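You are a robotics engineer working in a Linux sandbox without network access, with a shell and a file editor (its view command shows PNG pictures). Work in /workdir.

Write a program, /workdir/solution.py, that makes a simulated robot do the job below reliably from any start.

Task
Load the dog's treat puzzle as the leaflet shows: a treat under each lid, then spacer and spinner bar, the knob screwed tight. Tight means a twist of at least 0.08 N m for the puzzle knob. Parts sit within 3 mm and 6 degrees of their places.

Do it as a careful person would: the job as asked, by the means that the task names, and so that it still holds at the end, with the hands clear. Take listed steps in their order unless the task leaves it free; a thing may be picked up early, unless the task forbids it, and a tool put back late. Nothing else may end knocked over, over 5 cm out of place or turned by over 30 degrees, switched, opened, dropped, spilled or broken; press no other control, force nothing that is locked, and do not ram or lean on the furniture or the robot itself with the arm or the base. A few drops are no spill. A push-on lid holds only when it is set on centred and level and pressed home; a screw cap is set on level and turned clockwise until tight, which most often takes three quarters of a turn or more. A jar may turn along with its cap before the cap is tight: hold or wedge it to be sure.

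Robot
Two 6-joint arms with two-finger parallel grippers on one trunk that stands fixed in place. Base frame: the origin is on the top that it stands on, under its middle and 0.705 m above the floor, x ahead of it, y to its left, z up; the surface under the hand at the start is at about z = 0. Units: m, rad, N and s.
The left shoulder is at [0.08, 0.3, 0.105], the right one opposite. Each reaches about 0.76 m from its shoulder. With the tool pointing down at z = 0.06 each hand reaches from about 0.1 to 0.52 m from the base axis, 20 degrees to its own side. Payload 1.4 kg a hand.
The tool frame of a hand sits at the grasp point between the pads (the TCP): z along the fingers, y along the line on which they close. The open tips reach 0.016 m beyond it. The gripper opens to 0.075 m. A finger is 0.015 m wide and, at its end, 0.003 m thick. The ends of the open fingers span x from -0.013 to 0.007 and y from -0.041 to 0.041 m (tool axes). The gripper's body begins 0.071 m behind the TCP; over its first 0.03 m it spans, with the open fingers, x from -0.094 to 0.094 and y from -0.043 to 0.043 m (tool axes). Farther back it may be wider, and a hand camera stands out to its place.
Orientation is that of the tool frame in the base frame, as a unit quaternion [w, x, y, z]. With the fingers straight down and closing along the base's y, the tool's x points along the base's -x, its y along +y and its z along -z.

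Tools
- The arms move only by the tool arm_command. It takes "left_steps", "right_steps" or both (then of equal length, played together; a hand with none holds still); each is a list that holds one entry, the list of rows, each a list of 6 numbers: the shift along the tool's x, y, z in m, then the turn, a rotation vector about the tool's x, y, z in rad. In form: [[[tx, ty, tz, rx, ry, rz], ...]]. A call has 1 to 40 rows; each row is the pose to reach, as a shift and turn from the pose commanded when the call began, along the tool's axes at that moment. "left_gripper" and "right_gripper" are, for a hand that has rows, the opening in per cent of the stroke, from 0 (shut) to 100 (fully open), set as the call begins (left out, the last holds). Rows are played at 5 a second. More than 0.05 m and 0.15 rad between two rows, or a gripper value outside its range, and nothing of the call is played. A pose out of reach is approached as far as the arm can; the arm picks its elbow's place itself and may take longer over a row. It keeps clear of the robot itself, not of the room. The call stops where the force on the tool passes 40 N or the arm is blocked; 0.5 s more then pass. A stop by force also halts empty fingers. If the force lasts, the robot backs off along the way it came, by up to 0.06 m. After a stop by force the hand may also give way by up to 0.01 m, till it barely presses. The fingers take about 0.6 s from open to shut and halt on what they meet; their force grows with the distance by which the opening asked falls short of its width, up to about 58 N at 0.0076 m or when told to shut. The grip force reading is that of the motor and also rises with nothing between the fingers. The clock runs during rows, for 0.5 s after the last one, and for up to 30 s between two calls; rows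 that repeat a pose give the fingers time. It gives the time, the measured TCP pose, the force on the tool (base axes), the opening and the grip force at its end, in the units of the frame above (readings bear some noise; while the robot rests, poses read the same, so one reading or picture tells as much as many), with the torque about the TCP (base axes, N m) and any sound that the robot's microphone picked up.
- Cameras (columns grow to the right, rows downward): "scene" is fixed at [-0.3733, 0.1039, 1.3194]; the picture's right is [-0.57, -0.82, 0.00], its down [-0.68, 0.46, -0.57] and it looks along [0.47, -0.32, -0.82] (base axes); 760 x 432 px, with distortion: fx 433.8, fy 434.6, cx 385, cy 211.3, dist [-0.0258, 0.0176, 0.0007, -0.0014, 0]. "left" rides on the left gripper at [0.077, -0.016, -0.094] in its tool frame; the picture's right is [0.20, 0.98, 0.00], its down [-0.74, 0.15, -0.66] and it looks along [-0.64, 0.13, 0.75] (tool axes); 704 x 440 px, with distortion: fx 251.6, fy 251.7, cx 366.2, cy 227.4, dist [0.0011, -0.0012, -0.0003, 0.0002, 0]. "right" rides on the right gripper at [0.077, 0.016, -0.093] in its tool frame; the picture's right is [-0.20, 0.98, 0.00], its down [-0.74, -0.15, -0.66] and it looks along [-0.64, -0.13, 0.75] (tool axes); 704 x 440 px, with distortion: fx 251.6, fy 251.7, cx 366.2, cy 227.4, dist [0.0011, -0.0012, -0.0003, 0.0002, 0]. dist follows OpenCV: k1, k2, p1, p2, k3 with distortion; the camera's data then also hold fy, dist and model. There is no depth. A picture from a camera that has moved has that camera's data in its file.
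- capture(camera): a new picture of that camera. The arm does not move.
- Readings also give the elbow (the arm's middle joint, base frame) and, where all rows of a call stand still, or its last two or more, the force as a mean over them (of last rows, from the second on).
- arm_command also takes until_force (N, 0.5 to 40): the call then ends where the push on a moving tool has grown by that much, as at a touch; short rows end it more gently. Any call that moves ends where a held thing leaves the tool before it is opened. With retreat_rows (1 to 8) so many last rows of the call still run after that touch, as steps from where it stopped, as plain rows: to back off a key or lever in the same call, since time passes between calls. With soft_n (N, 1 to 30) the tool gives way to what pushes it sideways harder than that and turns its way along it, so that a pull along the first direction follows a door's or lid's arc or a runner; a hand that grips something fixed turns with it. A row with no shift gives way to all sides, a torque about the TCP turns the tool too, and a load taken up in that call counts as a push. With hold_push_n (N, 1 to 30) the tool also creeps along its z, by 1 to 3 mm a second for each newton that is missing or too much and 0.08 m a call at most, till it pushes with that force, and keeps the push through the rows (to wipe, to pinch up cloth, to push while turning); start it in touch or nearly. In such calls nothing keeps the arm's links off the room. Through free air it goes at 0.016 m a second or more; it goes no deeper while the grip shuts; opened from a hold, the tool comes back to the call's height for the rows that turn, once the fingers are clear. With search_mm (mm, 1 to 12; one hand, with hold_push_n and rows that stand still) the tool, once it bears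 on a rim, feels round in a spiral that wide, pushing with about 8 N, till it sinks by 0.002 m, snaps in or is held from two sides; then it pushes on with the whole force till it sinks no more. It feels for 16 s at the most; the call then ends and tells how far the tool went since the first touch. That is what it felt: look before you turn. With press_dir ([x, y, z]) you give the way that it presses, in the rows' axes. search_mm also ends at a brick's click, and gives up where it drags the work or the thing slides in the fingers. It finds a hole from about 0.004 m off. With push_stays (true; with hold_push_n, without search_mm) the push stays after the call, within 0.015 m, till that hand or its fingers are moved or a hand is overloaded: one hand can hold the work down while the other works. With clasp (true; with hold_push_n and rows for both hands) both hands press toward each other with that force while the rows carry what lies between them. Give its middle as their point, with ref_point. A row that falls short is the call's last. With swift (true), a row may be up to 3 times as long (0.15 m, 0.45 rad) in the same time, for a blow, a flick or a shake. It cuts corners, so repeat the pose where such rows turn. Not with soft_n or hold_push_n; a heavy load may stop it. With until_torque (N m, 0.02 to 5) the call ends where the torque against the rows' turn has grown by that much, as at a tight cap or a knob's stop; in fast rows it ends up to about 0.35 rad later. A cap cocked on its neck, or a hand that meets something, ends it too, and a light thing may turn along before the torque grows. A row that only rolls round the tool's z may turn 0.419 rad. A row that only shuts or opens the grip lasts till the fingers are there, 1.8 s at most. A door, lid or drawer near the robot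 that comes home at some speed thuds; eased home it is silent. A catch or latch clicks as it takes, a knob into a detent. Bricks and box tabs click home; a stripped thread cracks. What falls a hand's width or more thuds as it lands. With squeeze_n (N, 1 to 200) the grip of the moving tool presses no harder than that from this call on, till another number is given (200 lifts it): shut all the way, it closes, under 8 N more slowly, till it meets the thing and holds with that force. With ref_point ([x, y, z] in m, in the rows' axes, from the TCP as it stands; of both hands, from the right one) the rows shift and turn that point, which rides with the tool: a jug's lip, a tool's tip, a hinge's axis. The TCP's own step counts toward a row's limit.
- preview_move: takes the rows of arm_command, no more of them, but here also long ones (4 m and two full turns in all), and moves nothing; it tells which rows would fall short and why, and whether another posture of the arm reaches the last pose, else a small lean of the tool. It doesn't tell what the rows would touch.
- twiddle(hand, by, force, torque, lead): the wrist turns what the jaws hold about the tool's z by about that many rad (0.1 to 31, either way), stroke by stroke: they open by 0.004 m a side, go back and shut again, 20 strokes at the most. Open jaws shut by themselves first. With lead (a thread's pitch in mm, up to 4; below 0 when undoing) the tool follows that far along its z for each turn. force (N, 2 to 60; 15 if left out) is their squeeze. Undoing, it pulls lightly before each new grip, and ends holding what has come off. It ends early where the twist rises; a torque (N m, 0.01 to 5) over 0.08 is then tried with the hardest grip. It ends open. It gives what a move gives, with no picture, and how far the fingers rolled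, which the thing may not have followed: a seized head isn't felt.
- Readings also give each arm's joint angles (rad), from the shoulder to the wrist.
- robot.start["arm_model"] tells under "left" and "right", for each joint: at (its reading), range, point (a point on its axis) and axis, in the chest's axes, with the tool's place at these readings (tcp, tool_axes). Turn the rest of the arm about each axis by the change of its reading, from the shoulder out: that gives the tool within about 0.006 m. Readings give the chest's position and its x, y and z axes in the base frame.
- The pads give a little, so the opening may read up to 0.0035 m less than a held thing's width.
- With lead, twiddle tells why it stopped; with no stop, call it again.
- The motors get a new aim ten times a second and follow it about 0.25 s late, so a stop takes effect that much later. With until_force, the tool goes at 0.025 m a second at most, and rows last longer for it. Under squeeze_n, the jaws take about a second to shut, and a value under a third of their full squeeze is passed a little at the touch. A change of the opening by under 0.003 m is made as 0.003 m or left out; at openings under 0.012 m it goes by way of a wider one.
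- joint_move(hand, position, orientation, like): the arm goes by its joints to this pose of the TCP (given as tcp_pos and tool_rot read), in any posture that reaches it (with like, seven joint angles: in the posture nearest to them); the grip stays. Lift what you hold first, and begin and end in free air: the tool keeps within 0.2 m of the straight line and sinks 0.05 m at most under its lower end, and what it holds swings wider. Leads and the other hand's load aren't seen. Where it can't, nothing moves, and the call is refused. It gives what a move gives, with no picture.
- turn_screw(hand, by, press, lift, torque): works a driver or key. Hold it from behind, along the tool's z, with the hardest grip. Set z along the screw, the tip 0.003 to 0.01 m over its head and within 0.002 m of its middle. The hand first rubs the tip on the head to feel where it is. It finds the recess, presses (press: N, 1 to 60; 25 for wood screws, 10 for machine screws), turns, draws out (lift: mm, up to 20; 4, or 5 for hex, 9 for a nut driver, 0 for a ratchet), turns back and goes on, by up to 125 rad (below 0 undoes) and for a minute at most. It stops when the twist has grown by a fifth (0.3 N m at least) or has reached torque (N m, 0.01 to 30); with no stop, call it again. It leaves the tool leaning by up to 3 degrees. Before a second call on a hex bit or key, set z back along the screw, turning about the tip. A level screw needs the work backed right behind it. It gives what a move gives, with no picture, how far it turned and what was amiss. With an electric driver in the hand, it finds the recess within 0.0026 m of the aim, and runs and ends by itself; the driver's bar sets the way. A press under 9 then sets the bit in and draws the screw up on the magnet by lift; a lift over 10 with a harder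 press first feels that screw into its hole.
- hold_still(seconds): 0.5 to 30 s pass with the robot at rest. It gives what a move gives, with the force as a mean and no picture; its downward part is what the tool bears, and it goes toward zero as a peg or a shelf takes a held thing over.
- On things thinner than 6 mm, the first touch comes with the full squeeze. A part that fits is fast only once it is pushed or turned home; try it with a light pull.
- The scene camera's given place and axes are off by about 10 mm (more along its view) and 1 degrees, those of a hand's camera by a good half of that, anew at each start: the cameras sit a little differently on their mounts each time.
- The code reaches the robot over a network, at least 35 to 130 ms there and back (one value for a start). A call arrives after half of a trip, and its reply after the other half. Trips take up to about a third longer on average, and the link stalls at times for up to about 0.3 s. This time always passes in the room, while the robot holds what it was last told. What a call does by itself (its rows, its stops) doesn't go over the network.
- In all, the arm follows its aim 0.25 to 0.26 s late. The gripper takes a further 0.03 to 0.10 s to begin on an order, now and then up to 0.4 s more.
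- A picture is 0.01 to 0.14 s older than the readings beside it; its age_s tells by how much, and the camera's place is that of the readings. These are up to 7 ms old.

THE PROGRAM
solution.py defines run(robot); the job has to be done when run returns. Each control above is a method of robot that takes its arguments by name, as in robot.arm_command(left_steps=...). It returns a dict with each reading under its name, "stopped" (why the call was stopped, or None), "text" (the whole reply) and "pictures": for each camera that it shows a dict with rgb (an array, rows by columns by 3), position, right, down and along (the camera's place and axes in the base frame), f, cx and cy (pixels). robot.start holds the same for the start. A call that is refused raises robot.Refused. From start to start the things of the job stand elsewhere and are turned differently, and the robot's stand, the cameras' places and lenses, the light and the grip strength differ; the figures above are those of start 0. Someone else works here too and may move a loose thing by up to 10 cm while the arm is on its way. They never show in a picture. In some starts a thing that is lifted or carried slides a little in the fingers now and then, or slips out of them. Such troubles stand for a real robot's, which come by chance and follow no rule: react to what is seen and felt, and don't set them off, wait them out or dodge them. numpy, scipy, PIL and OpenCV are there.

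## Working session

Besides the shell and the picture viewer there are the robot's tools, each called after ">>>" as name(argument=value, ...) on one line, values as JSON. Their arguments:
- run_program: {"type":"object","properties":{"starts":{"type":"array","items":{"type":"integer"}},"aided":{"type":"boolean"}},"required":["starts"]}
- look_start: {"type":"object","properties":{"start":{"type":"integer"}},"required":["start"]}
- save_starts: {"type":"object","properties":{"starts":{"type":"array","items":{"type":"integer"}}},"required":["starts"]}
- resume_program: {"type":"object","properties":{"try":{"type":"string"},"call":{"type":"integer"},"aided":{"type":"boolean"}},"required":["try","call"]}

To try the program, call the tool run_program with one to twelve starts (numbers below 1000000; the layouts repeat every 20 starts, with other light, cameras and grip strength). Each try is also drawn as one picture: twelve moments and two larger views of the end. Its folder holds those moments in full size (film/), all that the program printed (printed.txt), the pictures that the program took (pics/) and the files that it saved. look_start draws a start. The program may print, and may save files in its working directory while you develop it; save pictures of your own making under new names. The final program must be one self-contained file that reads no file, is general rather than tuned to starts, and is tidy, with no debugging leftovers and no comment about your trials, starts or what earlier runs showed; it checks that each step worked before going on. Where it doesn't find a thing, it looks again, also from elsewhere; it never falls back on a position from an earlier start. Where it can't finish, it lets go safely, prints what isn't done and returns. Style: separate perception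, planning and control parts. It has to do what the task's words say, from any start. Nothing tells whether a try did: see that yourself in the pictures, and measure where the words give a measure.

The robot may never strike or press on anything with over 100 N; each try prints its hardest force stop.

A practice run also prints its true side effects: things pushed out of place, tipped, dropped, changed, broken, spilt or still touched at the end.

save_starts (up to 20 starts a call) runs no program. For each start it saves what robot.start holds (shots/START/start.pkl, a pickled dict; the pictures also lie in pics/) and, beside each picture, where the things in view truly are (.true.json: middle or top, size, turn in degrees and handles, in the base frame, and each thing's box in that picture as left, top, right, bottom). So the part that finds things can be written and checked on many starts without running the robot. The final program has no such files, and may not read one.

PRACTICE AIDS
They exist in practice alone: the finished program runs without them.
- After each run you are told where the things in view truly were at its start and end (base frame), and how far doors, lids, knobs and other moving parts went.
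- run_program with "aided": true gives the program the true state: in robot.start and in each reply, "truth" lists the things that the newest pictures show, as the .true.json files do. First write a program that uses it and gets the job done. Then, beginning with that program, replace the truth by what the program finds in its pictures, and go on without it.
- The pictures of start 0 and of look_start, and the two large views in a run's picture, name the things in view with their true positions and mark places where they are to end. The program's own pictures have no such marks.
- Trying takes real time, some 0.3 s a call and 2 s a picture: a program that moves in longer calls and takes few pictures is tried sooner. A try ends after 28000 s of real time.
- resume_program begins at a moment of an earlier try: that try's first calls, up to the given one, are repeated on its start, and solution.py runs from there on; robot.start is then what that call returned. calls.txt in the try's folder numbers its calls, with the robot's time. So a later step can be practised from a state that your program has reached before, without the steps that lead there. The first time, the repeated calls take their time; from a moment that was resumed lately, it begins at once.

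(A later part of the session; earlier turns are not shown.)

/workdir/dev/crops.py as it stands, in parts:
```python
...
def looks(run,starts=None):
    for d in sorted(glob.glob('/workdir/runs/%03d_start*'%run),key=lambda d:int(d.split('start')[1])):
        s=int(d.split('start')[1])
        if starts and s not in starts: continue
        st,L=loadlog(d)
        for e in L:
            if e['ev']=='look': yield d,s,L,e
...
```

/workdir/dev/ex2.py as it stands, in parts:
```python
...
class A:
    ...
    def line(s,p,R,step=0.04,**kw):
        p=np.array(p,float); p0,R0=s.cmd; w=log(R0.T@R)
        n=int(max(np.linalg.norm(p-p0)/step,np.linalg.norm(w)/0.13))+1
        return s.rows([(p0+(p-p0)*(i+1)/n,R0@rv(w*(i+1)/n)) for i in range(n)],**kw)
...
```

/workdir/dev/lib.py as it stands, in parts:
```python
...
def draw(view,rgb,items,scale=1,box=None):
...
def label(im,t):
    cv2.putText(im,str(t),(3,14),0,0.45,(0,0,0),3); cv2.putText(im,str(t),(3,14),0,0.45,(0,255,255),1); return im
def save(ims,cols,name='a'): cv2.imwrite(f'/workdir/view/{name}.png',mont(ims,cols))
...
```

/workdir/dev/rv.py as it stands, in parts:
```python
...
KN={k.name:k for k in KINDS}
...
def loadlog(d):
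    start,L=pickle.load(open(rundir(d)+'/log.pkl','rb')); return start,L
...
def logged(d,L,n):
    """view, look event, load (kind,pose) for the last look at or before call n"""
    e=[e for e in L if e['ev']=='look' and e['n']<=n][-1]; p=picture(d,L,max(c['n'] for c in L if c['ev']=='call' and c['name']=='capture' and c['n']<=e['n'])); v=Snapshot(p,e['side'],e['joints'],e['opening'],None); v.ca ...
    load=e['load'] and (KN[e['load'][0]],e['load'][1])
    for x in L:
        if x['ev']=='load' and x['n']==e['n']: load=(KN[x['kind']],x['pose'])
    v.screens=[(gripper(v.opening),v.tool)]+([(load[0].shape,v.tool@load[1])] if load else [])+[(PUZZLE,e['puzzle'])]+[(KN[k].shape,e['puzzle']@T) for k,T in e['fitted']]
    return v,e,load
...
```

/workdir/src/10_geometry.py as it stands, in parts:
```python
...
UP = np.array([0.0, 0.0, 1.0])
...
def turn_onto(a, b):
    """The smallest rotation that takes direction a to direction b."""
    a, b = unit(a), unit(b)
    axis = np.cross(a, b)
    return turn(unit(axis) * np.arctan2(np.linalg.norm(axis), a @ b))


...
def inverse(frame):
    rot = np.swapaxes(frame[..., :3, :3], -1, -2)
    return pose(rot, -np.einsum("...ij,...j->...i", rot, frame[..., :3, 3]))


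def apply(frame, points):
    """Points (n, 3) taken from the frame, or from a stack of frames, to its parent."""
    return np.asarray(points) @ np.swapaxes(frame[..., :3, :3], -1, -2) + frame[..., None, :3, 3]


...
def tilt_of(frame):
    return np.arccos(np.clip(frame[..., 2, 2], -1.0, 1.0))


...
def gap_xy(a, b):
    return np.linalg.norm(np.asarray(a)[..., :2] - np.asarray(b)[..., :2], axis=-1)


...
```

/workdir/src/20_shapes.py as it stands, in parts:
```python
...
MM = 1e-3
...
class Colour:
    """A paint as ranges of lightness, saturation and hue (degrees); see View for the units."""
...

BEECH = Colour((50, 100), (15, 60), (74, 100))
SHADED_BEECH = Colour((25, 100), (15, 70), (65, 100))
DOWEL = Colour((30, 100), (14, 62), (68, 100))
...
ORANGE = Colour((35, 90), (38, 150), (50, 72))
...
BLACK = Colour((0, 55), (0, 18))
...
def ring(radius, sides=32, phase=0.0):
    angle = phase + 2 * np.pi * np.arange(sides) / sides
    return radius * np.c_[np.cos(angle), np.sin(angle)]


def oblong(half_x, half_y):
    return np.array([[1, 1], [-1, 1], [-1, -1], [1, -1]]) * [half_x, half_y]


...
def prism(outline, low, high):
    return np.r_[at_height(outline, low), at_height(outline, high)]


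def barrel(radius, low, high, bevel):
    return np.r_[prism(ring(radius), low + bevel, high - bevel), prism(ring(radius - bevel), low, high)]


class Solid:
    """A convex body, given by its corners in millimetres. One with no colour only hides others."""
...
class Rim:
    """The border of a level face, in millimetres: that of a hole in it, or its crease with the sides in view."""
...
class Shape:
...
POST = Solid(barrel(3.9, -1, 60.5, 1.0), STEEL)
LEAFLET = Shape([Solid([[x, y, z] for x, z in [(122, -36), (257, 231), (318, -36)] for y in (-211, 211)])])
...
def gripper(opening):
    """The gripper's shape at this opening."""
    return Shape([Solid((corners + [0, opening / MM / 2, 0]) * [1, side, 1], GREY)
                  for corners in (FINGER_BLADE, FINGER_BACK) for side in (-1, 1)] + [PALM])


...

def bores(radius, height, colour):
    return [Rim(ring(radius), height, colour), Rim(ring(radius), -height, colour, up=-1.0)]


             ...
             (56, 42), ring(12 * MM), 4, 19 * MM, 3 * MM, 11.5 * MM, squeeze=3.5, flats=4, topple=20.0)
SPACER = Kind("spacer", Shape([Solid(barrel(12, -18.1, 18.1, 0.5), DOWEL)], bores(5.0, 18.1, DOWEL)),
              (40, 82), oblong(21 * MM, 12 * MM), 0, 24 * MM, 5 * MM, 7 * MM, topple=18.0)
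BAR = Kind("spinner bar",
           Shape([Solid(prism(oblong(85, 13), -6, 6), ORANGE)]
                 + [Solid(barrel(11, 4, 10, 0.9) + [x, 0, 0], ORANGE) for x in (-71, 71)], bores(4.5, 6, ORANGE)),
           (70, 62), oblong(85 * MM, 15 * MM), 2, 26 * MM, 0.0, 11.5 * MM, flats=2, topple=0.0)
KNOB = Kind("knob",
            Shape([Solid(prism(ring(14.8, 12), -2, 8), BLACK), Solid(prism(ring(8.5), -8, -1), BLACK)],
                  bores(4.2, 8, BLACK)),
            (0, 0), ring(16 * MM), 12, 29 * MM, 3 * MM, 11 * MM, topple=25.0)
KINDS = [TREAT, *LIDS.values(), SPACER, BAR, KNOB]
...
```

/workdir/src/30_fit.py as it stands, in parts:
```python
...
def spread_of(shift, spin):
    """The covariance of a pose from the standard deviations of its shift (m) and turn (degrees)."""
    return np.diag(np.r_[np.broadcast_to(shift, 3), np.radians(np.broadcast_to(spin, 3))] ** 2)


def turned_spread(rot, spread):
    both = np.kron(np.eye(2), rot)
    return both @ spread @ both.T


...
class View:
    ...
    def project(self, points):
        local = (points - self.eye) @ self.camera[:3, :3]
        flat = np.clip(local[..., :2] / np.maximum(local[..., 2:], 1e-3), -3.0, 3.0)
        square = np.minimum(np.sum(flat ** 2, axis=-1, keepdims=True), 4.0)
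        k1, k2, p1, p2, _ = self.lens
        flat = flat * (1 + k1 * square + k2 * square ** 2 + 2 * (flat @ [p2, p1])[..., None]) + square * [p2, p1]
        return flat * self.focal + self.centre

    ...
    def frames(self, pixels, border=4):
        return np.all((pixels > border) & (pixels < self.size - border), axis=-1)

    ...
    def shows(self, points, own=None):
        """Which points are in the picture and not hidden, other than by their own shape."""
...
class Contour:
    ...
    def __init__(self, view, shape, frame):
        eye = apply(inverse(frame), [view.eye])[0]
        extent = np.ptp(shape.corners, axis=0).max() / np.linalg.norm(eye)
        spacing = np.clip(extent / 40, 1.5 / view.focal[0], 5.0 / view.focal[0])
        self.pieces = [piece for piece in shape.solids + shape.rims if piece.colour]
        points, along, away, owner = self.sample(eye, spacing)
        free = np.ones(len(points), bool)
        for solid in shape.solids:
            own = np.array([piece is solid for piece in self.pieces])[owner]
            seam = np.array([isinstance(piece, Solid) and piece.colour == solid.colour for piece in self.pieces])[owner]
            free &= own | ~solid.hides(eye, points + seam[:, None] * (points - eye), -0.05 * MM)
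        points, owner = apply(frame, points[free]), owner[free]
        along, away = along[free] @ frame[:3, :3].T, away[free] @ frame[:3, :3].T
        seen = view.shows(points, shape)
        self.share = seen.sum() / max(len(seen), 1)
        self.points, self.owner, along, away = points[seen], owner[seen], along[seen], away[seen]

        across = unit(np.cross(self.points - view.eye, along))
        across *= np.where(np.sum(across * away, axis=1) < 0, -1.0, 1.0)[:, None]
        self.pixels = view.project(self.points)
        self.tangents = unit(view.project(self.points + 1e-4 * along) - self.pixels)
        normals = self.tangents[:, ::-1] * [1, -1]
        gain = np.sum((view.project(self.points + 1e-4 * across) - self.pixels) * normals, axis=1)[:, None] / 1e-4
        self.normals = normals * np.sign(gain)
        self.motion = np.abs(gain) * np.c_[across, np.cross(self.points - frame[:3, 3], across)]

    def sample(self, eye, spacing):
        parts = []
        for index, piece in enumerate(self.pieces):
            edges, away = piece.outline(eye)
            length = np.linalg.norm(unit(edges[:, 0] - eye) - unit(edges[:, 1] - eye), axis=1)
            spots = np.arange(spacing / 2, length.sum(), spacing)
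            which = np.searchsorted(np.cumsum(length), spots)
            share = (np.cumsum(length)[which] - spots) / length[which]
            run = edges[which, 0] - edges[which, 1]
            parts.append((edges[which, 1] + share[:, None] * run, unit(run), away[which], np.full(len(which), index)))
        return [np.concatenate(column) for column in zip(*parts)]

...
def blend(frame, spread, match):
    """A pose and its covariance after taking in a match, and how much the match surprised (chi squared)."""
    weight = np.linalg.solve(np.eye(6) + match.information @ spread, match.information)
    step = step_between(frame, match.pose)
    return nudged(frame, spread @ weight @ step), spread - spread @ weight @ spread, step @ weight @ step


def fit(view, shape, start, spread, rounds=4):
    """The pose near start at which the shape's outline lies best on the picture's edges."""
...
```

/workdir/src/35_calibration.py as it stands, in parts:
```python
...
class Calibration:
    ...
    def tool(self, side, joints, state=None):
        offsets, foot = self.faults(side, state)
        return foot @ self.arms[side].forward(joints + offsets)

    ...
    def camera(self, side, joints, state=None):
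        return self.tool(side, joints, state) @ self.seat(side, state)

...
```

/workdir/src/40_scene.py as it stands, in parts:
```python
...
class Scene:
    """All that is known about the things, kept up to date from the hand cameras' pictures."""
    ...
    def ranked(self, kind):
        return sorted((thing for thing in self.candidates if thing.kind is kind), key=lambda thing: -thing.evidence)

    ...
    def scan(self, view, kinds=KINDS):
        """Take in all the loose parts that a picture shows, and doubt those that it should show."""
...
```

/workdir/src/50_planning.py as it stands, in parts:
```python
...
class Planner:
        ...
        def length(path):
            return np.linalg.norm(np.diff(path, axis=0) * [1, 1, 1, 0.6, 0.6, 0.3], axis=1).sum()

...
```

```bash
cd /workdir/dev && cat > an13.py <<'E'
from crops import *
ims=[]
for d,n in [('6:13',462),('6:1',538),('6:3',328),('6:14',317)]:
    st,L=loadlog(d); v,e,(k,T)=logged(d,L,n)
    S=turned_spread(v.tool[:3,:3],spread_of([2*MM,.5*MM,2*MM],[2,3,2])); ml=fit(v,k.shape,v.tool@T,S)
    c=v.project(apply(v.tool,[[0,0,.015]]))[0]
    ims.append(label(draw(v,v.rgb,[(k.shape,ml.pose,(255,0,255)),(gripper(v.opening),v.tool),(Shape([POST]),e['puzzle'],(255,0,0))],2.2,(c[0]-80,0,170,400)),'%s %d'%(d,n)))
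save(ims,4)
E
python an13.py
```

```text
(no output)
```

View /workdir/view/a.png

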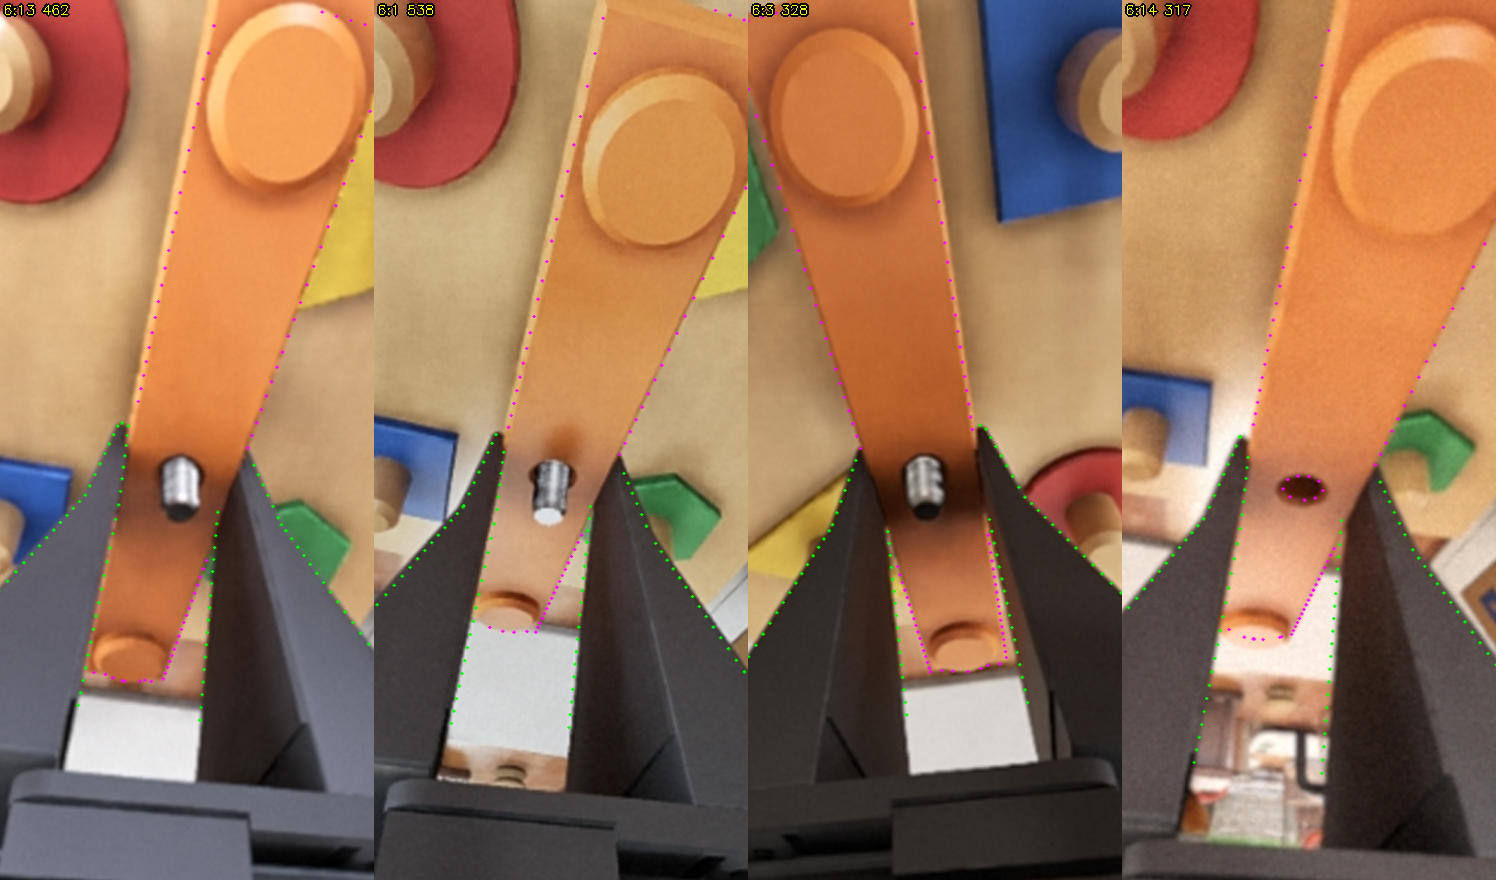

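```bash
cd /workdir/dev && cat > an14.py <<'E'
from crops import *
import collections
np.set_printoptions(formatter={'float':lambda x:'%5.2f'%x})
R=collections.defaultdict(list); rng=np.random.default_rng(0)
for d,s,L,e in looks(6):
    if e['load'] and e['load'][0].endswith('lid') and rng.random()<.5:
        v,e,(k,T)=logged(d,L,e['n'])
        S=turned_spread(v.tool[:3,:3],spread_of([.5*MM,.7*MM,.5*MM],.1)); mg=fit(v,gripper(v.opening),v.tool,S); G=inverse(v.tool)@blend(v.tool,S,mg)[0]
        S=turned_spread(v.tool[:3,:3],spread_of([2*MM,.8*MM,2*MM],[2,3,2])); ml=fit(v,k.shape,v.tool@T,S); F=inverse(v.tool)@blend(v.tool@T,S,ml)[0]
        g=apply(F,[k.hold*UP])[0]
        R[s,e['side']].append(np.r_[G[:3,3]*1e3,g[1]*1e3,np.degrees(F[1,2]),mg.support])
for k,v in R.items(): v=np.array(v); print(k,len(v),'grip xyz, dowel y, roll, sup',np.median(v,0),'sd',v.std(0))
E
python an14.py
```

```text
(0, 'left') 5 grip xyz, dowel y, roll, sup [ 0.72  0.06  0.29  0.20 -0.16  0.64] sd [ 0.04  0.04  0.03  0.13  0.31  0.05]
(0, 'right') 12 grip xyz, dowel y, roll, sup [ 0.82  0.30  0.29 -0.12 -0.14  0.75] sd [ 0.09  0.04  0.05  0.25  0.51  0.04]
(1, 'left') 15 grip xyz, dowel y, roll, sup [ 1.06  0.01  0.45  0.50 -0.21  0.74] sd [ 0.18  0.12  0.12  0.31  0.64  0.04]
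(3, 'left') 1 grip xyz, dowel y, roll, sup [ 0.78 -0.06  0.28  0.37  0.17  0.75] sd [ 0.00  0.00  0.00  0.00  0.00  0.00]
(3, 'right') 9 grip xyz, dowel y, roll, sup [ 0.65 -0.07  0.27 -0.37  0.08  0.64] sd [ 0.12  0.05  0.06  0.28  0.77  0.09]
(5, 'right') 18 grip xyz, dowel y, roll, sup [ 0.67  0.22  0.22 -0.16  0.04  0.72] sd [ 0.05  0.12  0.04  0.16  0.41  0.06]
(7, 'left') 10 grip xyz, dowel y, roll, sup [ 0.69 -0.33  0.18  0.20 -0.29  0.55] sd [ 0.25  0.09  0.11  0.13  0.55  0.15]
(10, 'left') 2 grip xyz, dowel y, roll, sup [ 0.69  0.14  0.19  0.65 -0.25  0.73] sd [ 0.11  0.01  0.04  0.09  0.30  0.01]
(10, 'right') 9 grip xyz, dowel y, roll, sup [ 0.88 -0.24  0.29 -0.50  0.39  0.70] sd [ 0.06  0.03  0.07  0.12  0.29  0.04]
(13, 'left') 17 grip xyz, dowel y, roll, sup [ 0.83 -0.11  0.28  0.24  0.25  0.71] sd [ 0.12  0.14  0.08  0.17  0.40  0.06]
(14, 'left') 9 grip xyz, dowel y, roll, sup [ 0.69 -0.02  0.15  0.84  0.42  0.58] sd [ 0.18  0.06  0.09  0.52  1.23  0.04]
```

```bash
cd /workdir/dev && cat > an15.py <<'E'
from crops import *
np.set_printoptions(formatter={'float':lambda x:'%5.1f'%x})
def bar(bev,crease,boss):
    body=Solid(np.r_[prism(oblong(85,13),-6+bev,6-bev),prism(oblong(85-bev,13-bev),-6,6)],ORANGE)
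    rims=bores(4.5,6,ORANGE)
    if crease:
        r=Rim(oblong(85-bev,13-bev),6,ORANGE,hole=True); r.away=-r.away; rims.append(r)
    if boss:
        for x in (-70,70):
            r=Rim(ring(boss)+[x,0],10,ORANGE,hole=True); r.away=-r.away; rims.append(r)
    return Shape([body]+[Solid(barrel(11,3,10,1.5)+[x,0,0],ORANGE) for x in (-70,70)],rims)
if __name__=='__main__':
  V=[]
  for d,s,L,e in looks(6):
    if e['load'] and e['load'][0]=='spinner bar':
        t=[t for t in e['truth'] if t['name']=='spinner bar']
        if t: v,e,(k,T)=logged(d,L,e['n']); v.screens=[v.screens[0]]+v.screens[2:]; V.append((s,v,e,T,t[0]))
  shapes=[bar(0.01,0,0),bar(1.2,0,0),bar(1.2,1,0),bar(1.2,1,9.5)]
  for s,v,e,T,t in V[::2]:
    T=T.copy(); T[1,3]=0; T[2,3]=13; T[:3,:3]=turn_onto(T[:3,1],[0,np.sign(T[1,1]),0])@T[:3,:3]
    out=''
    for sh in shapes:
        S=turned_spread(v.tool[:3,:3],spread_of([2*MM,.4*MM,3*MM],[.7,3,.7])); ml=fit(v,sh,v.tool@T,S); F=blend(v.tool@T,S,ml)[0]
        H=inverse(v.tool)@F; out+=' | %s dz %4.1f %.2f'%(H[:3,3]*1e3,(F[2,3]+.002-t['centre'][2]+.001)*1e3,ml.support)
    print(s,e['n'],int(e['located']),out)
E
python an15.py
```

```text
0 336 0  | [  1.3  -0.0 13000.0] dz -11251.8 0.00 | [  1.3  -0.0 13000.0] dz -11251.8 0.00 | [  1.3  -0.0 13000.0] dz -11251.8 0.00 | [  1.3  -0.0 13000.0] dz -11251.8 0.02
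0 352 0  | [  6.3   0.0 13000.0] dz -11272.4 0.00 | [  6.3   0.0 13000.0] dz -11272.4 0.00 | [  6.3   0.0 13000.0] dz -11272.4 0.00 | [  6.3   0.0 13000.0] dz -11272.4 0.01
0 369 0  | [  3.1  -0.0 13000.0] dz -11257.5 0.00 | [  3.1  -0.0 13000.0] dz -11257.5 0.00 | [  3.1  -0.0 13000.0] dz -11257.5 0.00 | [  3.1  -0.0 13000.0] dz -11257.5 0.00
0 386 0  | [  1.4  -0.0 13000.0] dz -11288.2 0.00 | [  1.4  -0.0 13000.0] dz -11288.2 0.00 | [  1.4  -0.0 13000.0] dz -11288.2 0.00 | [  1.4  -0.0 13000.0] dz -11288.2 0.00
1 474 1  | [  1.0  -0.0 13000.0] dz -12704.9 0.00 | [  1.0  -0.0 13000.0] dz -12704.9 0.00 | [  1.0  -0.0 13000.0] dz -12704.9 0.02 | [  1.0  -0.0 13000.0] dz -12704.9 0.02
1 489 0  | [ -0.0  -0.0 13000.0] dz -12707.5 0.00 | [ -0.0  -0.0 13000.0] dz -12707.5 0.00 | [ -0.0  -0.0 13000.0] dz -12707.5 0.00 | [ -0.0  -0.0 13000.0] dz -12707.5 0.00
1 500 1  | [  0.3  -0.0 13000.0] dz -12844.6 0.00 | [  0.3  -0.0 13000.0] dz -12844.6 0.00 | [  0.3  -0.0 13000.0] dz -12844.6 0.00 | [  0.3  -0.0 13000.0] dz -12844.6 0.00
1 518 1  | [  0.4  -0.0 13000.0] dz -12776.8 0.00 | [  0.4  -0.0 13000.0] dz -12776.8 0.00 | [  0.4  -0.0 13000.0] dz -12776.8 0.00 | [  0.4  -0.0 13000.0] dz -12776.8 0.00
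1 538 1  | [  0.5  -0.0 13000.0] dz -12829.0 0.00 | [  0.5  -0.0 13000.0] dz -12829.0 0.00 | [  0.5  -0.0 13000.0] dz -12829.0 0.00 | [  0.5  -0.0 13000.0] dz -12829.0 0.00
3 293 0  | [  1.9  -0.0 13000.0] dz -11255.6 0.00 | [  1.9  -0.0 13000.0] dz -11255.6 0.00 | [  1.9  -0.0 13000.0] dz -11255.6 0.00 | [  1.9  -0.0 13000.0] dz -11255.6 0.00
3 306 1  | [ -2.6   0.0 13000.0] dz -12939.5 0.00 | [ -2.6   0.0 13000.0] dz -12939.5 0.00 | [ -2.6   0.0 13000.0] dz -12939.5 0.04 | [ -2.6   0.0 13000.0] dz -12939.5 0.04
3 321 1  | [  0.6  -0.0 13000.0] dz -12987.7 0.00 | [  0.6  -0.0 13000.0] dz -12987.7 0.00 | [  0.6  -0.0 13000.0] dz -12987.7 0.00 | [  0.6  -0.0 13000.0] dz -12987.7 0.00
3 328 1  | [  0.6  -0.0 13000.0] dz -12987.9 0.00 | [  0.6  -0.0 13000.0] dz -12987.9 0.00 | [  0.6  -0.0 13000.0] dz -12987.9 0.00 | [  0.6  -0.0 13000.0] dz -12987.9 0.00
7 471 1  | [  0.3   0.0 13000.0] dz -12746.6 0.00 | [  0.3   0.0 13000.0] dz -12746.6 0.00 | [  0.3   0.0 13000.0] dz -12746.6 0.00 | [  0.3   0.0 13000.0] dz -12746.6 0.00
7 484 1  | [ -0.0   0.0 13000.0] dz -12763.1 0.00 | [ -0.0   0.0 13000.0] dz -12763.1 0.00 | [ -0.0   0.0 13000.0] dz -12763.1 0.00 | [ -0.0   0.0 13000.0] dz -12763.1 0.00
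7 499 1  | [ -0.2   0.0 13000.0] dz -12772.5 0.00 | [ -0.2   0.0 13000.0] dz -12772.5 0.00 | [ -0.2   0.0 13000.0] dz -12772.5 0.00 | [ -0.2   0.0 13000.0] dz -12772.5 0.00
10 283 1  | [  2.4   0.0 13000.0] dz -11875.5 0.00 | [  2.4   0.0 13000.0] dz -11875.5 0.00 | [  2.4   0.0 13000.0] dz -11875.5 0.00 | [  2.4   0.0 13000.0] dz -11875.5 0.00
10 299 1  | [  1.4   0.0 13000.0] dz -11916.8 0.00 | [  1.4   0.0 13000.0] dz -11916.8 0.00 | [  1.4   0.0 13000.0] dz -11916.8 0.00 | [  1.4   0.0 13000.0] dz -11916.8 0.00
10 305 1  | [  0.3   0.0 13000.0] dz -11629.0 0.00 | [  0.3   0.0 13000.0] dz -11629.0 0.00 | [  0.3   0.0 13000.0] dz -11629.0 0.00 | [  0.3   0.0 13000.0] dz -11629.0 0.00
13 416 0  | [ -2.7  -0.0 13000.0] dz -12988.2 0.00 | [ -2.7  -0.0 13000.0] dz -12988.2 0.00 | [ -2.7  -0.0 13000.0] dz -12988.2 0.00 | [ -2.7  -0.0 13000.0] dz -12988.2 0.00
13 424 1  | [ -1.6  -0.0 13000.0] dz -12976.4 0.00 | [ -1.6  -0.0 13000.0] dz -12976.4 0.00 | [ -1.6  -0.0 13000.0] dz -12976.4 0.00 | [ -1.6  -0.0 13000.0] dz -12976.4 0.00
13 442 1  | [ -1.6  -0.0 13000.0] dz -12975.8 0.00 | [ -1.6  -0.0 13000.0] dz -12975.8 0.00 | [ -1.6  -0.0 13000.0] dz -12975.8 0.00 | [ -1.6  -0.0 13000.0] dz -12975.8 0.00
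13 462 1  | [ -3.1  -0.0 13000.0] dz -12980.9 0.00 | [ -3.1  -0.0 13000.0] dz -12980.9 0.00 | [ -3.1  -0.0 13000.0] dz -12980.9 0.00 | [ -3.1  -0.0 13000.0] dz -12980.9 0.00
14 282 0  | [ -0.4   0.0 13000.0] dz -12913.1 0.00 | [ -0.4   0.0 13000.0] dz -12913.1 0.00 | [ -0.4   0.0 13000.0] dz -12913.1 0.00 | [ -0.4   0.0 13000.0] dz -12913.1 0.00
14 298 1  | [ -0.5   0.0 13000.0] dz -12717.8 0.00 | [ -0.5   0.0 13000.0] dz -12717.8 0.00 | [ -0.5   0.0 13000.0] dz -12717.8 0.00 | [ -0.5   0.0 13000.0] dz -12717.8 0.00
14 306 1  | [ -0.5  -0.0 13000.0] dz -12644.7 0.00 | [ -0.5  -0.0 13000.0] dz -12644.7 0.00 | [ -0.5  -0.0 13000.0] dz -12644.7 0.00 | [ -0.5  -0.0 13000.0] dz -12644.7 0.00
14 314 1  | [ -1.0   0.0 13000.0] dz -12587.3 0.00 | [ -1.0   0.0 13000.0] dz -12587.3 0.00 | [ -1.0   0.0 13000.0] dz -12587.3 0.00 | [ -1.0   0.0 13000.0] dz -12587.3 0.00
```

```bash
cd /workdir/dev && sed -i 's/T\[2,3\]=13;/T[2,3]=.013;/; s/V\[::2\]/V[1::3]/' an15.py && python an15.py
```

```text
0 340 0  | [  1.2   0.4  14.7] dz -2.5 0.43 | [  1.3   0.1  12.0] dz -0.1 0.46 | [  1.3   0.2  12.3] dz -0.3 0.39 | [  1.3   0.2  12.3] dz -0.3 0.32
0 369 0  | [  2.7   0.3  16.1] dz -0.5 0.60 | [  3.7   0.3  14.8] dz  0.2 0.65 | [  3.8   0.4  14.8] dz  0.2 0.49 | [  4.7   0.5  15.2] dz -0.6 0.40
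0 390 0  | [  1.1   0.1  14.8] dz  0.3 0.72 | [  2.0   0.2  13.4] dz  1.1 0.78 | [  2.0   0.2  13.3] dz  1.1 0.57 | [  2.1   0.2  13.2] dz  1.2 0.46
1 489 0  | [ -0.2   0.4  14.7] dz -1.4 0.84 | [ -0.0   0.6  14.4] dz -1.1 0.85 | [  1.2   0.5  13.1] dz -0.0 0.58 | [ -0.1   0.5  12.8] dz  0.5 0.52
1 509 1  | [  0.4   0.7  15.5] dz  0.0 0.66 | [  0.4   0.9  15.4] dz  0.1 0.68 | [  0.3   0.0  14.0] dz  1.5 0.43 | [  0.3   0.0  14.1] dz  1.4 0.37
1 538 1  | [  0.3   0.2  15.0] dz -0.3 0.52 | [  0.4   0.2  14.0] dz  0.7 0.52 | [  0.3  -0.2  12.5] dz  2.2 0.48 | [  0.3  -0.2  12.6] dz  2.1 0.41
3 304 0  | [ -0.1   0.2  13.0] dz -0.4 0.83 | [ -2.4   0.3  12.9] dz -0.1 0.87 | [ -0.5   0.4  13.1] dz -0.5 0.61 | [ -0.2   0.4  10.9] dz  1.7 0.53
3 321 1  | [ -0.3  -0.8  14.8] dz -3.0 0.62 | [  0.6  -0.8  13.6] dz -1.8 0.66 | [  1.5  -0.3  12.2] dz -0.4 0.47 | [  0.7  -0.3  12.8] dz -1.0 0.42
7 464 1  | [  1.0   0.3  14.2] dz -0.1 0.62 | [  1.7   0.4  13.2] dz  0.7 0.64 | [  2.5   0.3  12.2] dz  1.5 0.45 | [ -0.2   0.5  12.7] dz  1.5 0.42
7 484 1  | [  1.4   0.1  13.5] dz -1.3 0.56 | [  2.2   0.1  12.5] dz -0.3 0.57 | [  2.5   0.2  12.1] dz -0.0 0.49 | [  1.2   0.1  11.2] dz  1.0 0.43
7 510 1  | [ -0.1   0.2  13.9] dz -0.7 0.57 | [  1.7   0.3  12.8] dz -0.0 0.55 | [ -0.1   0.4  13.3] dz -0.1 0.46 | [ -0.2   0.3  12.3] dz  0.8 0.44
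10 299 1  | [  1.5   0.7  13.0] dz  0.4 0.84 | [  2.9   0.7  11.1] dz  1.6 0.84 | [  1.2   0.9  12.5] dz  1.0 0.61 | [  1.4   0.7  11.9] dz  1.4 0.54
10 308 1  | [  1.3   1.1  14.8] dz -3.4 0.61 | [  3.4   0.4  10.5] dz -0.6 0.56 | [ -0.9   0.1  11.9] dz  0.2 0.47 | [  0.4  -0.0  11.1] dz  0.3 0.38
13 424 1  | [  1.4   0.2  11.3] dz -1.4 0.66 | [ -1.4   0.3  11.1] dz -1.4 0.60 | [  2.3   0.2  10.1] dz -0.2 0.54 | [  1.2   0.3  11.1] dz -1.3 0.47
13 451 1  | [  1.4   0.2  11.3] dz -1.4 0.66 | [ -1.5   0.4  11.1] dz -1.3 0.61 | [  2.5   0.2  10.0] dz -0.0 0.55 | [  1.2   0.4  11.0] dz -1.1 0.47
14 282 0  | [  1.3   1.1  13.3] dz -1.8 0.74 | [  0.5   0.8  10.9] dz  0.6 0.73 | [ -2.0  -0.2   9.5] dz  2.3 0.47 | [  2.8  -0.5   7.5] dz  3.8 0.44
14 302 1  | [  0.7   0.5  12.4] dz -0.1 0.56 | [  1.5   0.6  11.4] dz  0.7 0.59 | [  2.7   0.5  10.0] dz  1.8 0.46 | [  1.3   0.9  12.3] dz -0.2 0.37
14 314 1  | [ -0.2   0.9  14.4] dz -2.7 0.55 | [  1.6   0.6  11.4] dz -0.2 0.59 | [ -1.9   0.7  12.1] dz -0.1 0.38 | [  1.2   1.0  12.8] dz -1.6 0.36
```

```bash
cd /workdir && python - <<'E'
p='src/20_shapes.py'; s=open(p).read()
s=s.replace('''BEECH = Colour((50, 100)''','''class Lighter:
    """Stands in for a paint round a bore: whatever is much lighter than the darkest tone on the same line."""

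    @staticmethod
    def likeness(tones):
        lightness, darkest = tones[..., 0], tones[..., 0].min(axis=-1, keepdims=True)
        return np.clip((lightness - darkest) / (4.0 + 0.2 * darkest) - 0.3, 0.0, 1.0)


BEECH = Colour((50, 100)''',1)
s=s.replace('''def bores(radius, height, colour):
    return [Rim(ring(radius), height, colour), Rim(ring(radius), -height, colour, up=-1.0)]''','''def bores(radius, height):
    return [Rim(ring(radius), height, Lighter), Rim(ring(radius), -height, Lighter, up=-1.0)]''')
s=s.replace("bores(5.0, 18.1, DOWEL)","bores(4.8, 18.1)").replace("bores(4.5, 6, ORANGE)","bores(4.6, 6)").replace("bores(4.2, 8, BLACK)","bores(4.2, 8)")
s=s.replace('''           Shape([Solid(prism(oblong(85, 13), -6, 6), ORANGE)]
                 + [Solid(barrel(11, 4, 10, 0.9) + [x, 0, 0], ORANGE) for x in (-71, 71)], bores(4.6, 6)),''','''           Shape([Solid(np.r_[prism(oblong(85, 13), -4.8, 4.8), prism(oblong(83.8, 11.8), -6, 6)], ORANGE)]
                 + [Solid(barrel(11, 3, 10, 1.5) + [x, 0, 0], ORANGE) for x in (-70, 70)], bores(4.6, 6)),''')
s=s.replace("ring(14.8, 12)","ring(14.7, 12)").replace("(0, 0), ring(16 * MM), 12, 29","(0, 0), ring(16 * MM), 0, 29")
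open(p,'w').write(s)
p='src/30_fit.py'; s=open(p).read()
s=s.replace("self.sample(eye, spacing)","self.sample(eye, spacing, 1.2 / view.focal[0])").replace("def sample(self, eye, spacing):","def sample(self, eye, widest, closest):")
s=s.replace("            spots = np.arange(spacing / 2","            spacing = np.clip(length.sum() / 30, closest, widest) if piece.colour is Lighter else widest\n            spots = np.arange(spacing / 2")
open(p,'w').write(s)
E
cd dev && sed -i 's/bores(4.5,6,ORANGE)/bores(4.6,6)/' an15.py && python an15.py
```

```text
0 340 0  | [  1.8   1.0  16.6] dz -4.5 0.51 | [  3.5   1.1  14.6] dz -3.3 0.44 | [  3.7   1.0  14.3] dz -3.2 0.33 | [  5.3   0.6  11.8] dz -1.5 0.36
0 369 0  | [  2.6   0.5  16.5] dz -0.7 0.68 | [  3.6   0.5  15.1] dz -0.0 0.74 | [  3.6   0.5  15.1] dz -0.0 0.58 | [  3.7   0.5  15.0] dz  0.0 0.48
0 390 0  | [  1.0   0.1  14.9] dz  0.3 0.73 | [  2.0   0.2  13.6] dz  0.9 0.76 | [  2.1   0.3  13.5] dz  0.9 0.59 | [  2.2   0.3  13.4] dz  1.0 0.49
1 489 0  | [ -0.2   0.4  15.2] dz -1.8 0.81 | [ -0.1   0.6  14.8] dz -1.4 0.84 | [  1.1   0.6  13.4] dz -0.4 0.60 | [ -0.1   0.7  14.6] dz -1.3 0.53
1 509 1  | [  0.4   0.5  17.2] dz -1.6 0.59 | [  0.5   0.8  15.4] dz  0.1 0.67 | [  3.2   0.1  13.6] dz  1.5 0.54 | [  3.3   0.2  13.6] dz  1.5 0.47
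1 538 1  | [  0.3   0.2  15.0] dz -0.3 0.52 | [  0.4   0.2  14.0] dz  0.7 0.53 | [  0.3  -0.3  12.4] dz  2.3 0.45 | [  0.3  -0.2  12.7] dz  2.1 0.40
3 304 0  | [ -0.2   0.2  13.3] dz -0.7 0.78 | [  0.6   0.2  12.2] dz  0.3 0.80 | [ -0.5   0.5  13.3] dz -0.7 0.60 | [ -0.6   0.4  13.2] dz -0.6 0.54
3 321 1  | [ -0.3  -0.8  15.0] dz -3.2 0.59 | [  0.6  -0.8  13.8] dz -2.0 0.62 | [  1.5  -0.2   9.7] dz  2.2 0.45 | [  2.3  -0.2   8.9] dz  2.9 0.44
7 464 1  | [  0.6   0.4  14.8] dz -0.7 0.67 | [  1.3   0.4  13.9] dz  0.1 0.68 | [  2.3   0.3  12.5] dz  1.2 0.50 | [  2.0   0.3  12.9] dz  0.9 0.45
7 484 1  | [  1.1   0.1  14.0] dz -1.7 0.61 | [  2.0   0.1  12.8] dz -0.6 0.62 | [  2.3   0.2  12.5] dz -0.4 0.53 | [  2.0   0.2  12.7] dz -0.6 0.47
7 510 1  | [ -0.1   0.2  13.9] dz -0.7 0.57 | [  1.0   0.3  12.9] dz  0.0 0.52 | [ -0.1   0.4  13.3] dz -0.1 0.46 | [ -0.2   0.3  12.4] dz  0.8 0.44
10 299 1  | [  1.8   0.7  12.5] dz  0.7 0.83 | [  3.3   0.5  10.4] dz  2.0 0.83 | [  3.7   0.5   9.9] dz  2.3 0.66 | [  2.1   1.1  12.0] dz  1.0 0.56
10 308 1  | [  0.7   1.2  15.8] dz -3.9 0.64 | [  2.4   1.0  13.3] dz -2.6 0.63 | [  3.6   0.7  11.6] dz -1.7 0.58 | [  2.9   0.9  12.7] dz -2.3 0.49
13 424 1  | [  1.1   0.2  11.7] dz -1.8 0.66 | [  2.0   0.2  10.6] dz -0.7 0.69 | [  2.3   0.2  10.2] dz -0.2 0.56 | [  1.2   0.3  11.3] dz -1.5 0.48
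13 451 1  | [  1.3   0.2  11.5] dz -1.6 0.66 | [  2.1   0.2  10.4] dz -0.5 0.69 | [  2.5   0.2   9.9] dz  0.0 0.57 | [  1.2   0.4  11.3] dz -1.4 0.48
14 282 0  | [  0.4   1.1  14.0] dz -2.5 0.71 | [  0.9   0.7  10.6] dz  0.8 0.68 | [  1.3   0.8  10.0] dz  1.4 0.50 | [  0.5   0.9  10.7] dz  0.8 0.44
14 302 1  | [  0.9   0.5  12.0] dz  0.2 0.61 | [  2.0   0.4  10.7] dz  1.2 0.61 | [  3.1   0.3   9.4] dz  2.2 0.49 | [  1.9   0.8  11.3] dz  0.7 0.39
14 314 1  | [  0.8   0.5  12.2] dz -0.9 0.60 | [  2.0   0.4  10.8] dz  0.2 0.61 | [  3.1   0.4   9.6] dz  1.2 0.49 | [  1.3   1.0  12.6] dz -1.3 0.39
```

```bash
cd /workdir/dev && cat > an16.py <<'E'
from crops import *
ims=[];V=[]
for d,s,L,e in looks(6):
    if e['load'] and e['load'][0]=='spinner bar': V.append((d,s,L,e))
for d,s,L,e in V[1::3][:15]:
    v,e,(k,T)=logged(d,L,e['n']); v.screens=[v.screens[0]]+v.screens[2:]
    T=T.copy(); T[1,3]=0; T[2,3]=.013; T[:3,:3]=turn_onto(T[:3,1],[0,np.sign(T[1,1]),0])@T[:3,:3]
    S=turned_spread(v.tool[:3,:3],spread_of([2*MM,.4*MM,3*MM],[.7,3,.7])); ml=fit(v,k.shape,v.tool@T,S)
    c=v.project(apply(ml.pose,[[0,0,.006]]))[0]
    ims.append(label(draw(v,v.rgb,[(k.shape,ml.pose,(255,0,255))],4,(c[0]-35,c[1]-30,70,60)),'%s %d'%(s,e['n'])))
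save(ims,5)
E
python an16.py
```

```text
(no output)
```

View /workdir/view/a.png

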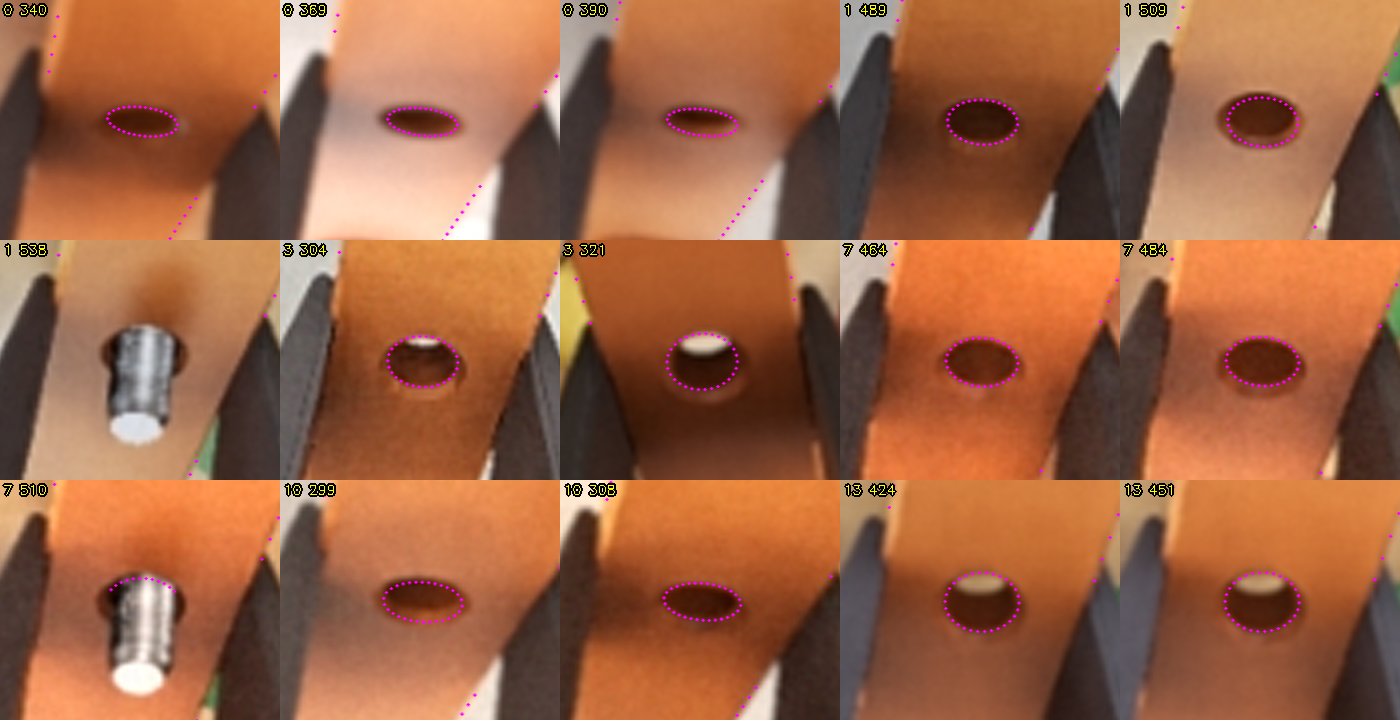

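```bash
cd /workdir && python - <<'E'
p='src/20_shapes.py'; s=open(p).read()
s=s.replace("bores(4.8, 18.1)","bores(4.5, 17.3)").replace("bores(4.6, 6)","bores(4.5, 5.2)").replace("bores(4.2, 8)","bores(4.2, 7.8)")
open(p,'w').write(s)
p='src/30_fit.py'; s=open(p).read()
s=s.replace("own = np.array([piece is solid for piece in self.pieces])[owner]","own = np.array([piece is solid or piece.colour is Lighter for piece in self.pieces])[owner]")
open(p,'w').write(s)
E
cd dev && cat > det6.py <<'E'
"""det6.py run 'truth name' N [dmax]: detection by a fresh scan of single looks"""
from crops import *
def scene_for(d,L,e,st):
    sc=Scene(st); sc.calibration.spread*=0.003; sc.calibration.origin=e['puzzle']; sc.stage=e['stage']; sc.fitted=[(KN[k],T) for k,T in e['fitted']]
    v,e,load=logged(d,L,e['n']); v.screens.append((LEAFLET,e['stage'])); return sc,v
if __name__=='__main__':
    run=int(sys.argv[1]); name=sys.argv[2]; N=int(sys.argv[3]); dmax=float(sys.argv[4]) if len(sys.argv)>4 else .32; kind=BYNAME[name]; C=[]; ST={}
    for d,s,L,e in looks(run):
        if d not in ST: ST[d]=loadlog(d)[0]
        for t in e['truth']:
            if t['name']==name and t['centre'][2]<.036 and np.linalg.norm(e['camera'][:3,3]-t['centre'])<dmax and not (e['load'] and name.endswith(e['load'][0])) and np.any(np.abs(np.array(t['centre'][:2])-e['puzzle'][:2,3])>[.1,.12]): C.append((d,s,L,e,t))
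    ims=[]; R=[]; FP=[]
    for i in np.linspace(0,len(C)-1,min(N,len(C))).astype(int):
        d,s,L,e,t=C[i]; sc,v=scene_for(d,L,e,ST[d]); p=np.array(t['centre'])
        if not v.shows(p[None])[0] or not v.frames(v.project(p[None]),20)[0]: continue
        sc.scan(v,[kind]); dist=np.linalg.norm(v.eye-p); got=[x for x in sc.ranked(kind) if gap_xy(x.place,p)<.02]
        allp=[x['centre'] for x in e['truth'] if x['name']==name]
        FP+=[(round(x.evidence,2),s,e['n']) for x in sc.ranked(kind) if gap_xy(x.place,np.array(allp)).min()>.02]
        g=got[0] if got else None; terr=abs(np.degrees(tilt_of(g.pose))-t.get('tilt',0)) if g else 99; terr=min(terr,abs(180-terr)) if kind is SPACER else terr
        R.append((dist,g.evidence/.8 if g else 0,terr,*((g.place-p)*1e3 if g else [0,0,0])))
        if not g or g.evidence<.4 or terr>5:
            c=v.project(p[None])[0]; r=max(.03,np.abs(kind.patch).max())*252/((p-v.eye)@v.camera[:3,2]); z=110/r
            ims.append(label(draw(v,v.rgb,[(kind.shape,g.sighting,(255,0,255))] if g else [],z,(c[0]-r,c[1]-r,2*r,2*r))[:218,:218],'%d #%d d%.2f e%.2f t%.0f'%(s,e['n'],dist,R[-1][1],terr)))
    R=np.array(R)
    for lo,hi in [(0,.14),(.14,.18),(.18,.24),(.24,.5)]:
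        r=R[(R[:,0]>lo)&(R[:,0]<=hi)]
        if len(r): print(name,lo,hi,'n',len(r),'found',(r[:,1]>0).sum(),'sure',(r[:,1]>.5).sum(),'med sup %.2f'%np.median(r[:,1]),'tilt ok',(r[:,2]<5).sum(),'err',np.median(abs(r[r[:,1]>0,3:]),0))
    print('FP',len(FP),sorted(FP)[::-1][:6])
    if ims: save(ims[:30],6,'a' if not os.environ.get('OUT') else os.environ['OUT'])
E
OUT=b KEEP=1 python det6.py 6 "wooden spacer" 110 > /tmp/o2 & KEEP=1 python det6.py 6 "puzzle knob" 130; wait; cat /tmp/o2
```

```text
puzzle knob 0 0.14 n 6 found 6 sure 6 med sup 0.72 tilt ok 5 err [2.75 3.95 0.58]
puzzle knob 0.14 0.18 n 45 found 45 sure 44 med sup 0.74 tilt ok 45 err [2.09 2.85 0.28]
puzzle knob 0.18 0.24 n 27 found 27 sure 27 med sup 0.72 tilt ok 25 err [2.28 3.06 0.28]
puzzle knob 0.24 0.5 n 28 found 26 sure 19 med sup 0.68 tilt ok 21 err [5.04 5.63 0.3 ]
FP 87 [(np.float64(0.49), 3, 60), (np.float64(0.29), 5, 447), (np.float64(0.29), 5, 356), (np.float64(0.29), 0, 432), (np.float64(0.29), 0, 269), (np.float64(0.28), 14, 47)]
wooden spacer 0 0.14 n 7 found 6 sure 5 med sup 0.61 tilt ok 6 err [3.   1.46 0.31]
wooden spacer 0.14 0.18 n 9 found 6 sure 6 med sup 0.63 tilt ok 6 err [5.21 5.31 0.1 ]
wooden spacer 0.18 0.24 n 25 found 21 sure 19 med sup 0.57 tilt ok 21 err [2.33 2.97 0.22]
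wooden spacer 0.24 0.5 n 30 found 19 sure 13 med sup 0.28 tilt ok 16 err [3.31 4.83 0.35]
FP 30 [(np.float64(0.28), 10, 43), (np.float64(0.25), 1, 71), (np.float64(0.24), 7, 62), (np.float64(0.24), 1, 326), (np.float64(0.24), 1, 300), (np.float64(0.23), 14, 90)]
```

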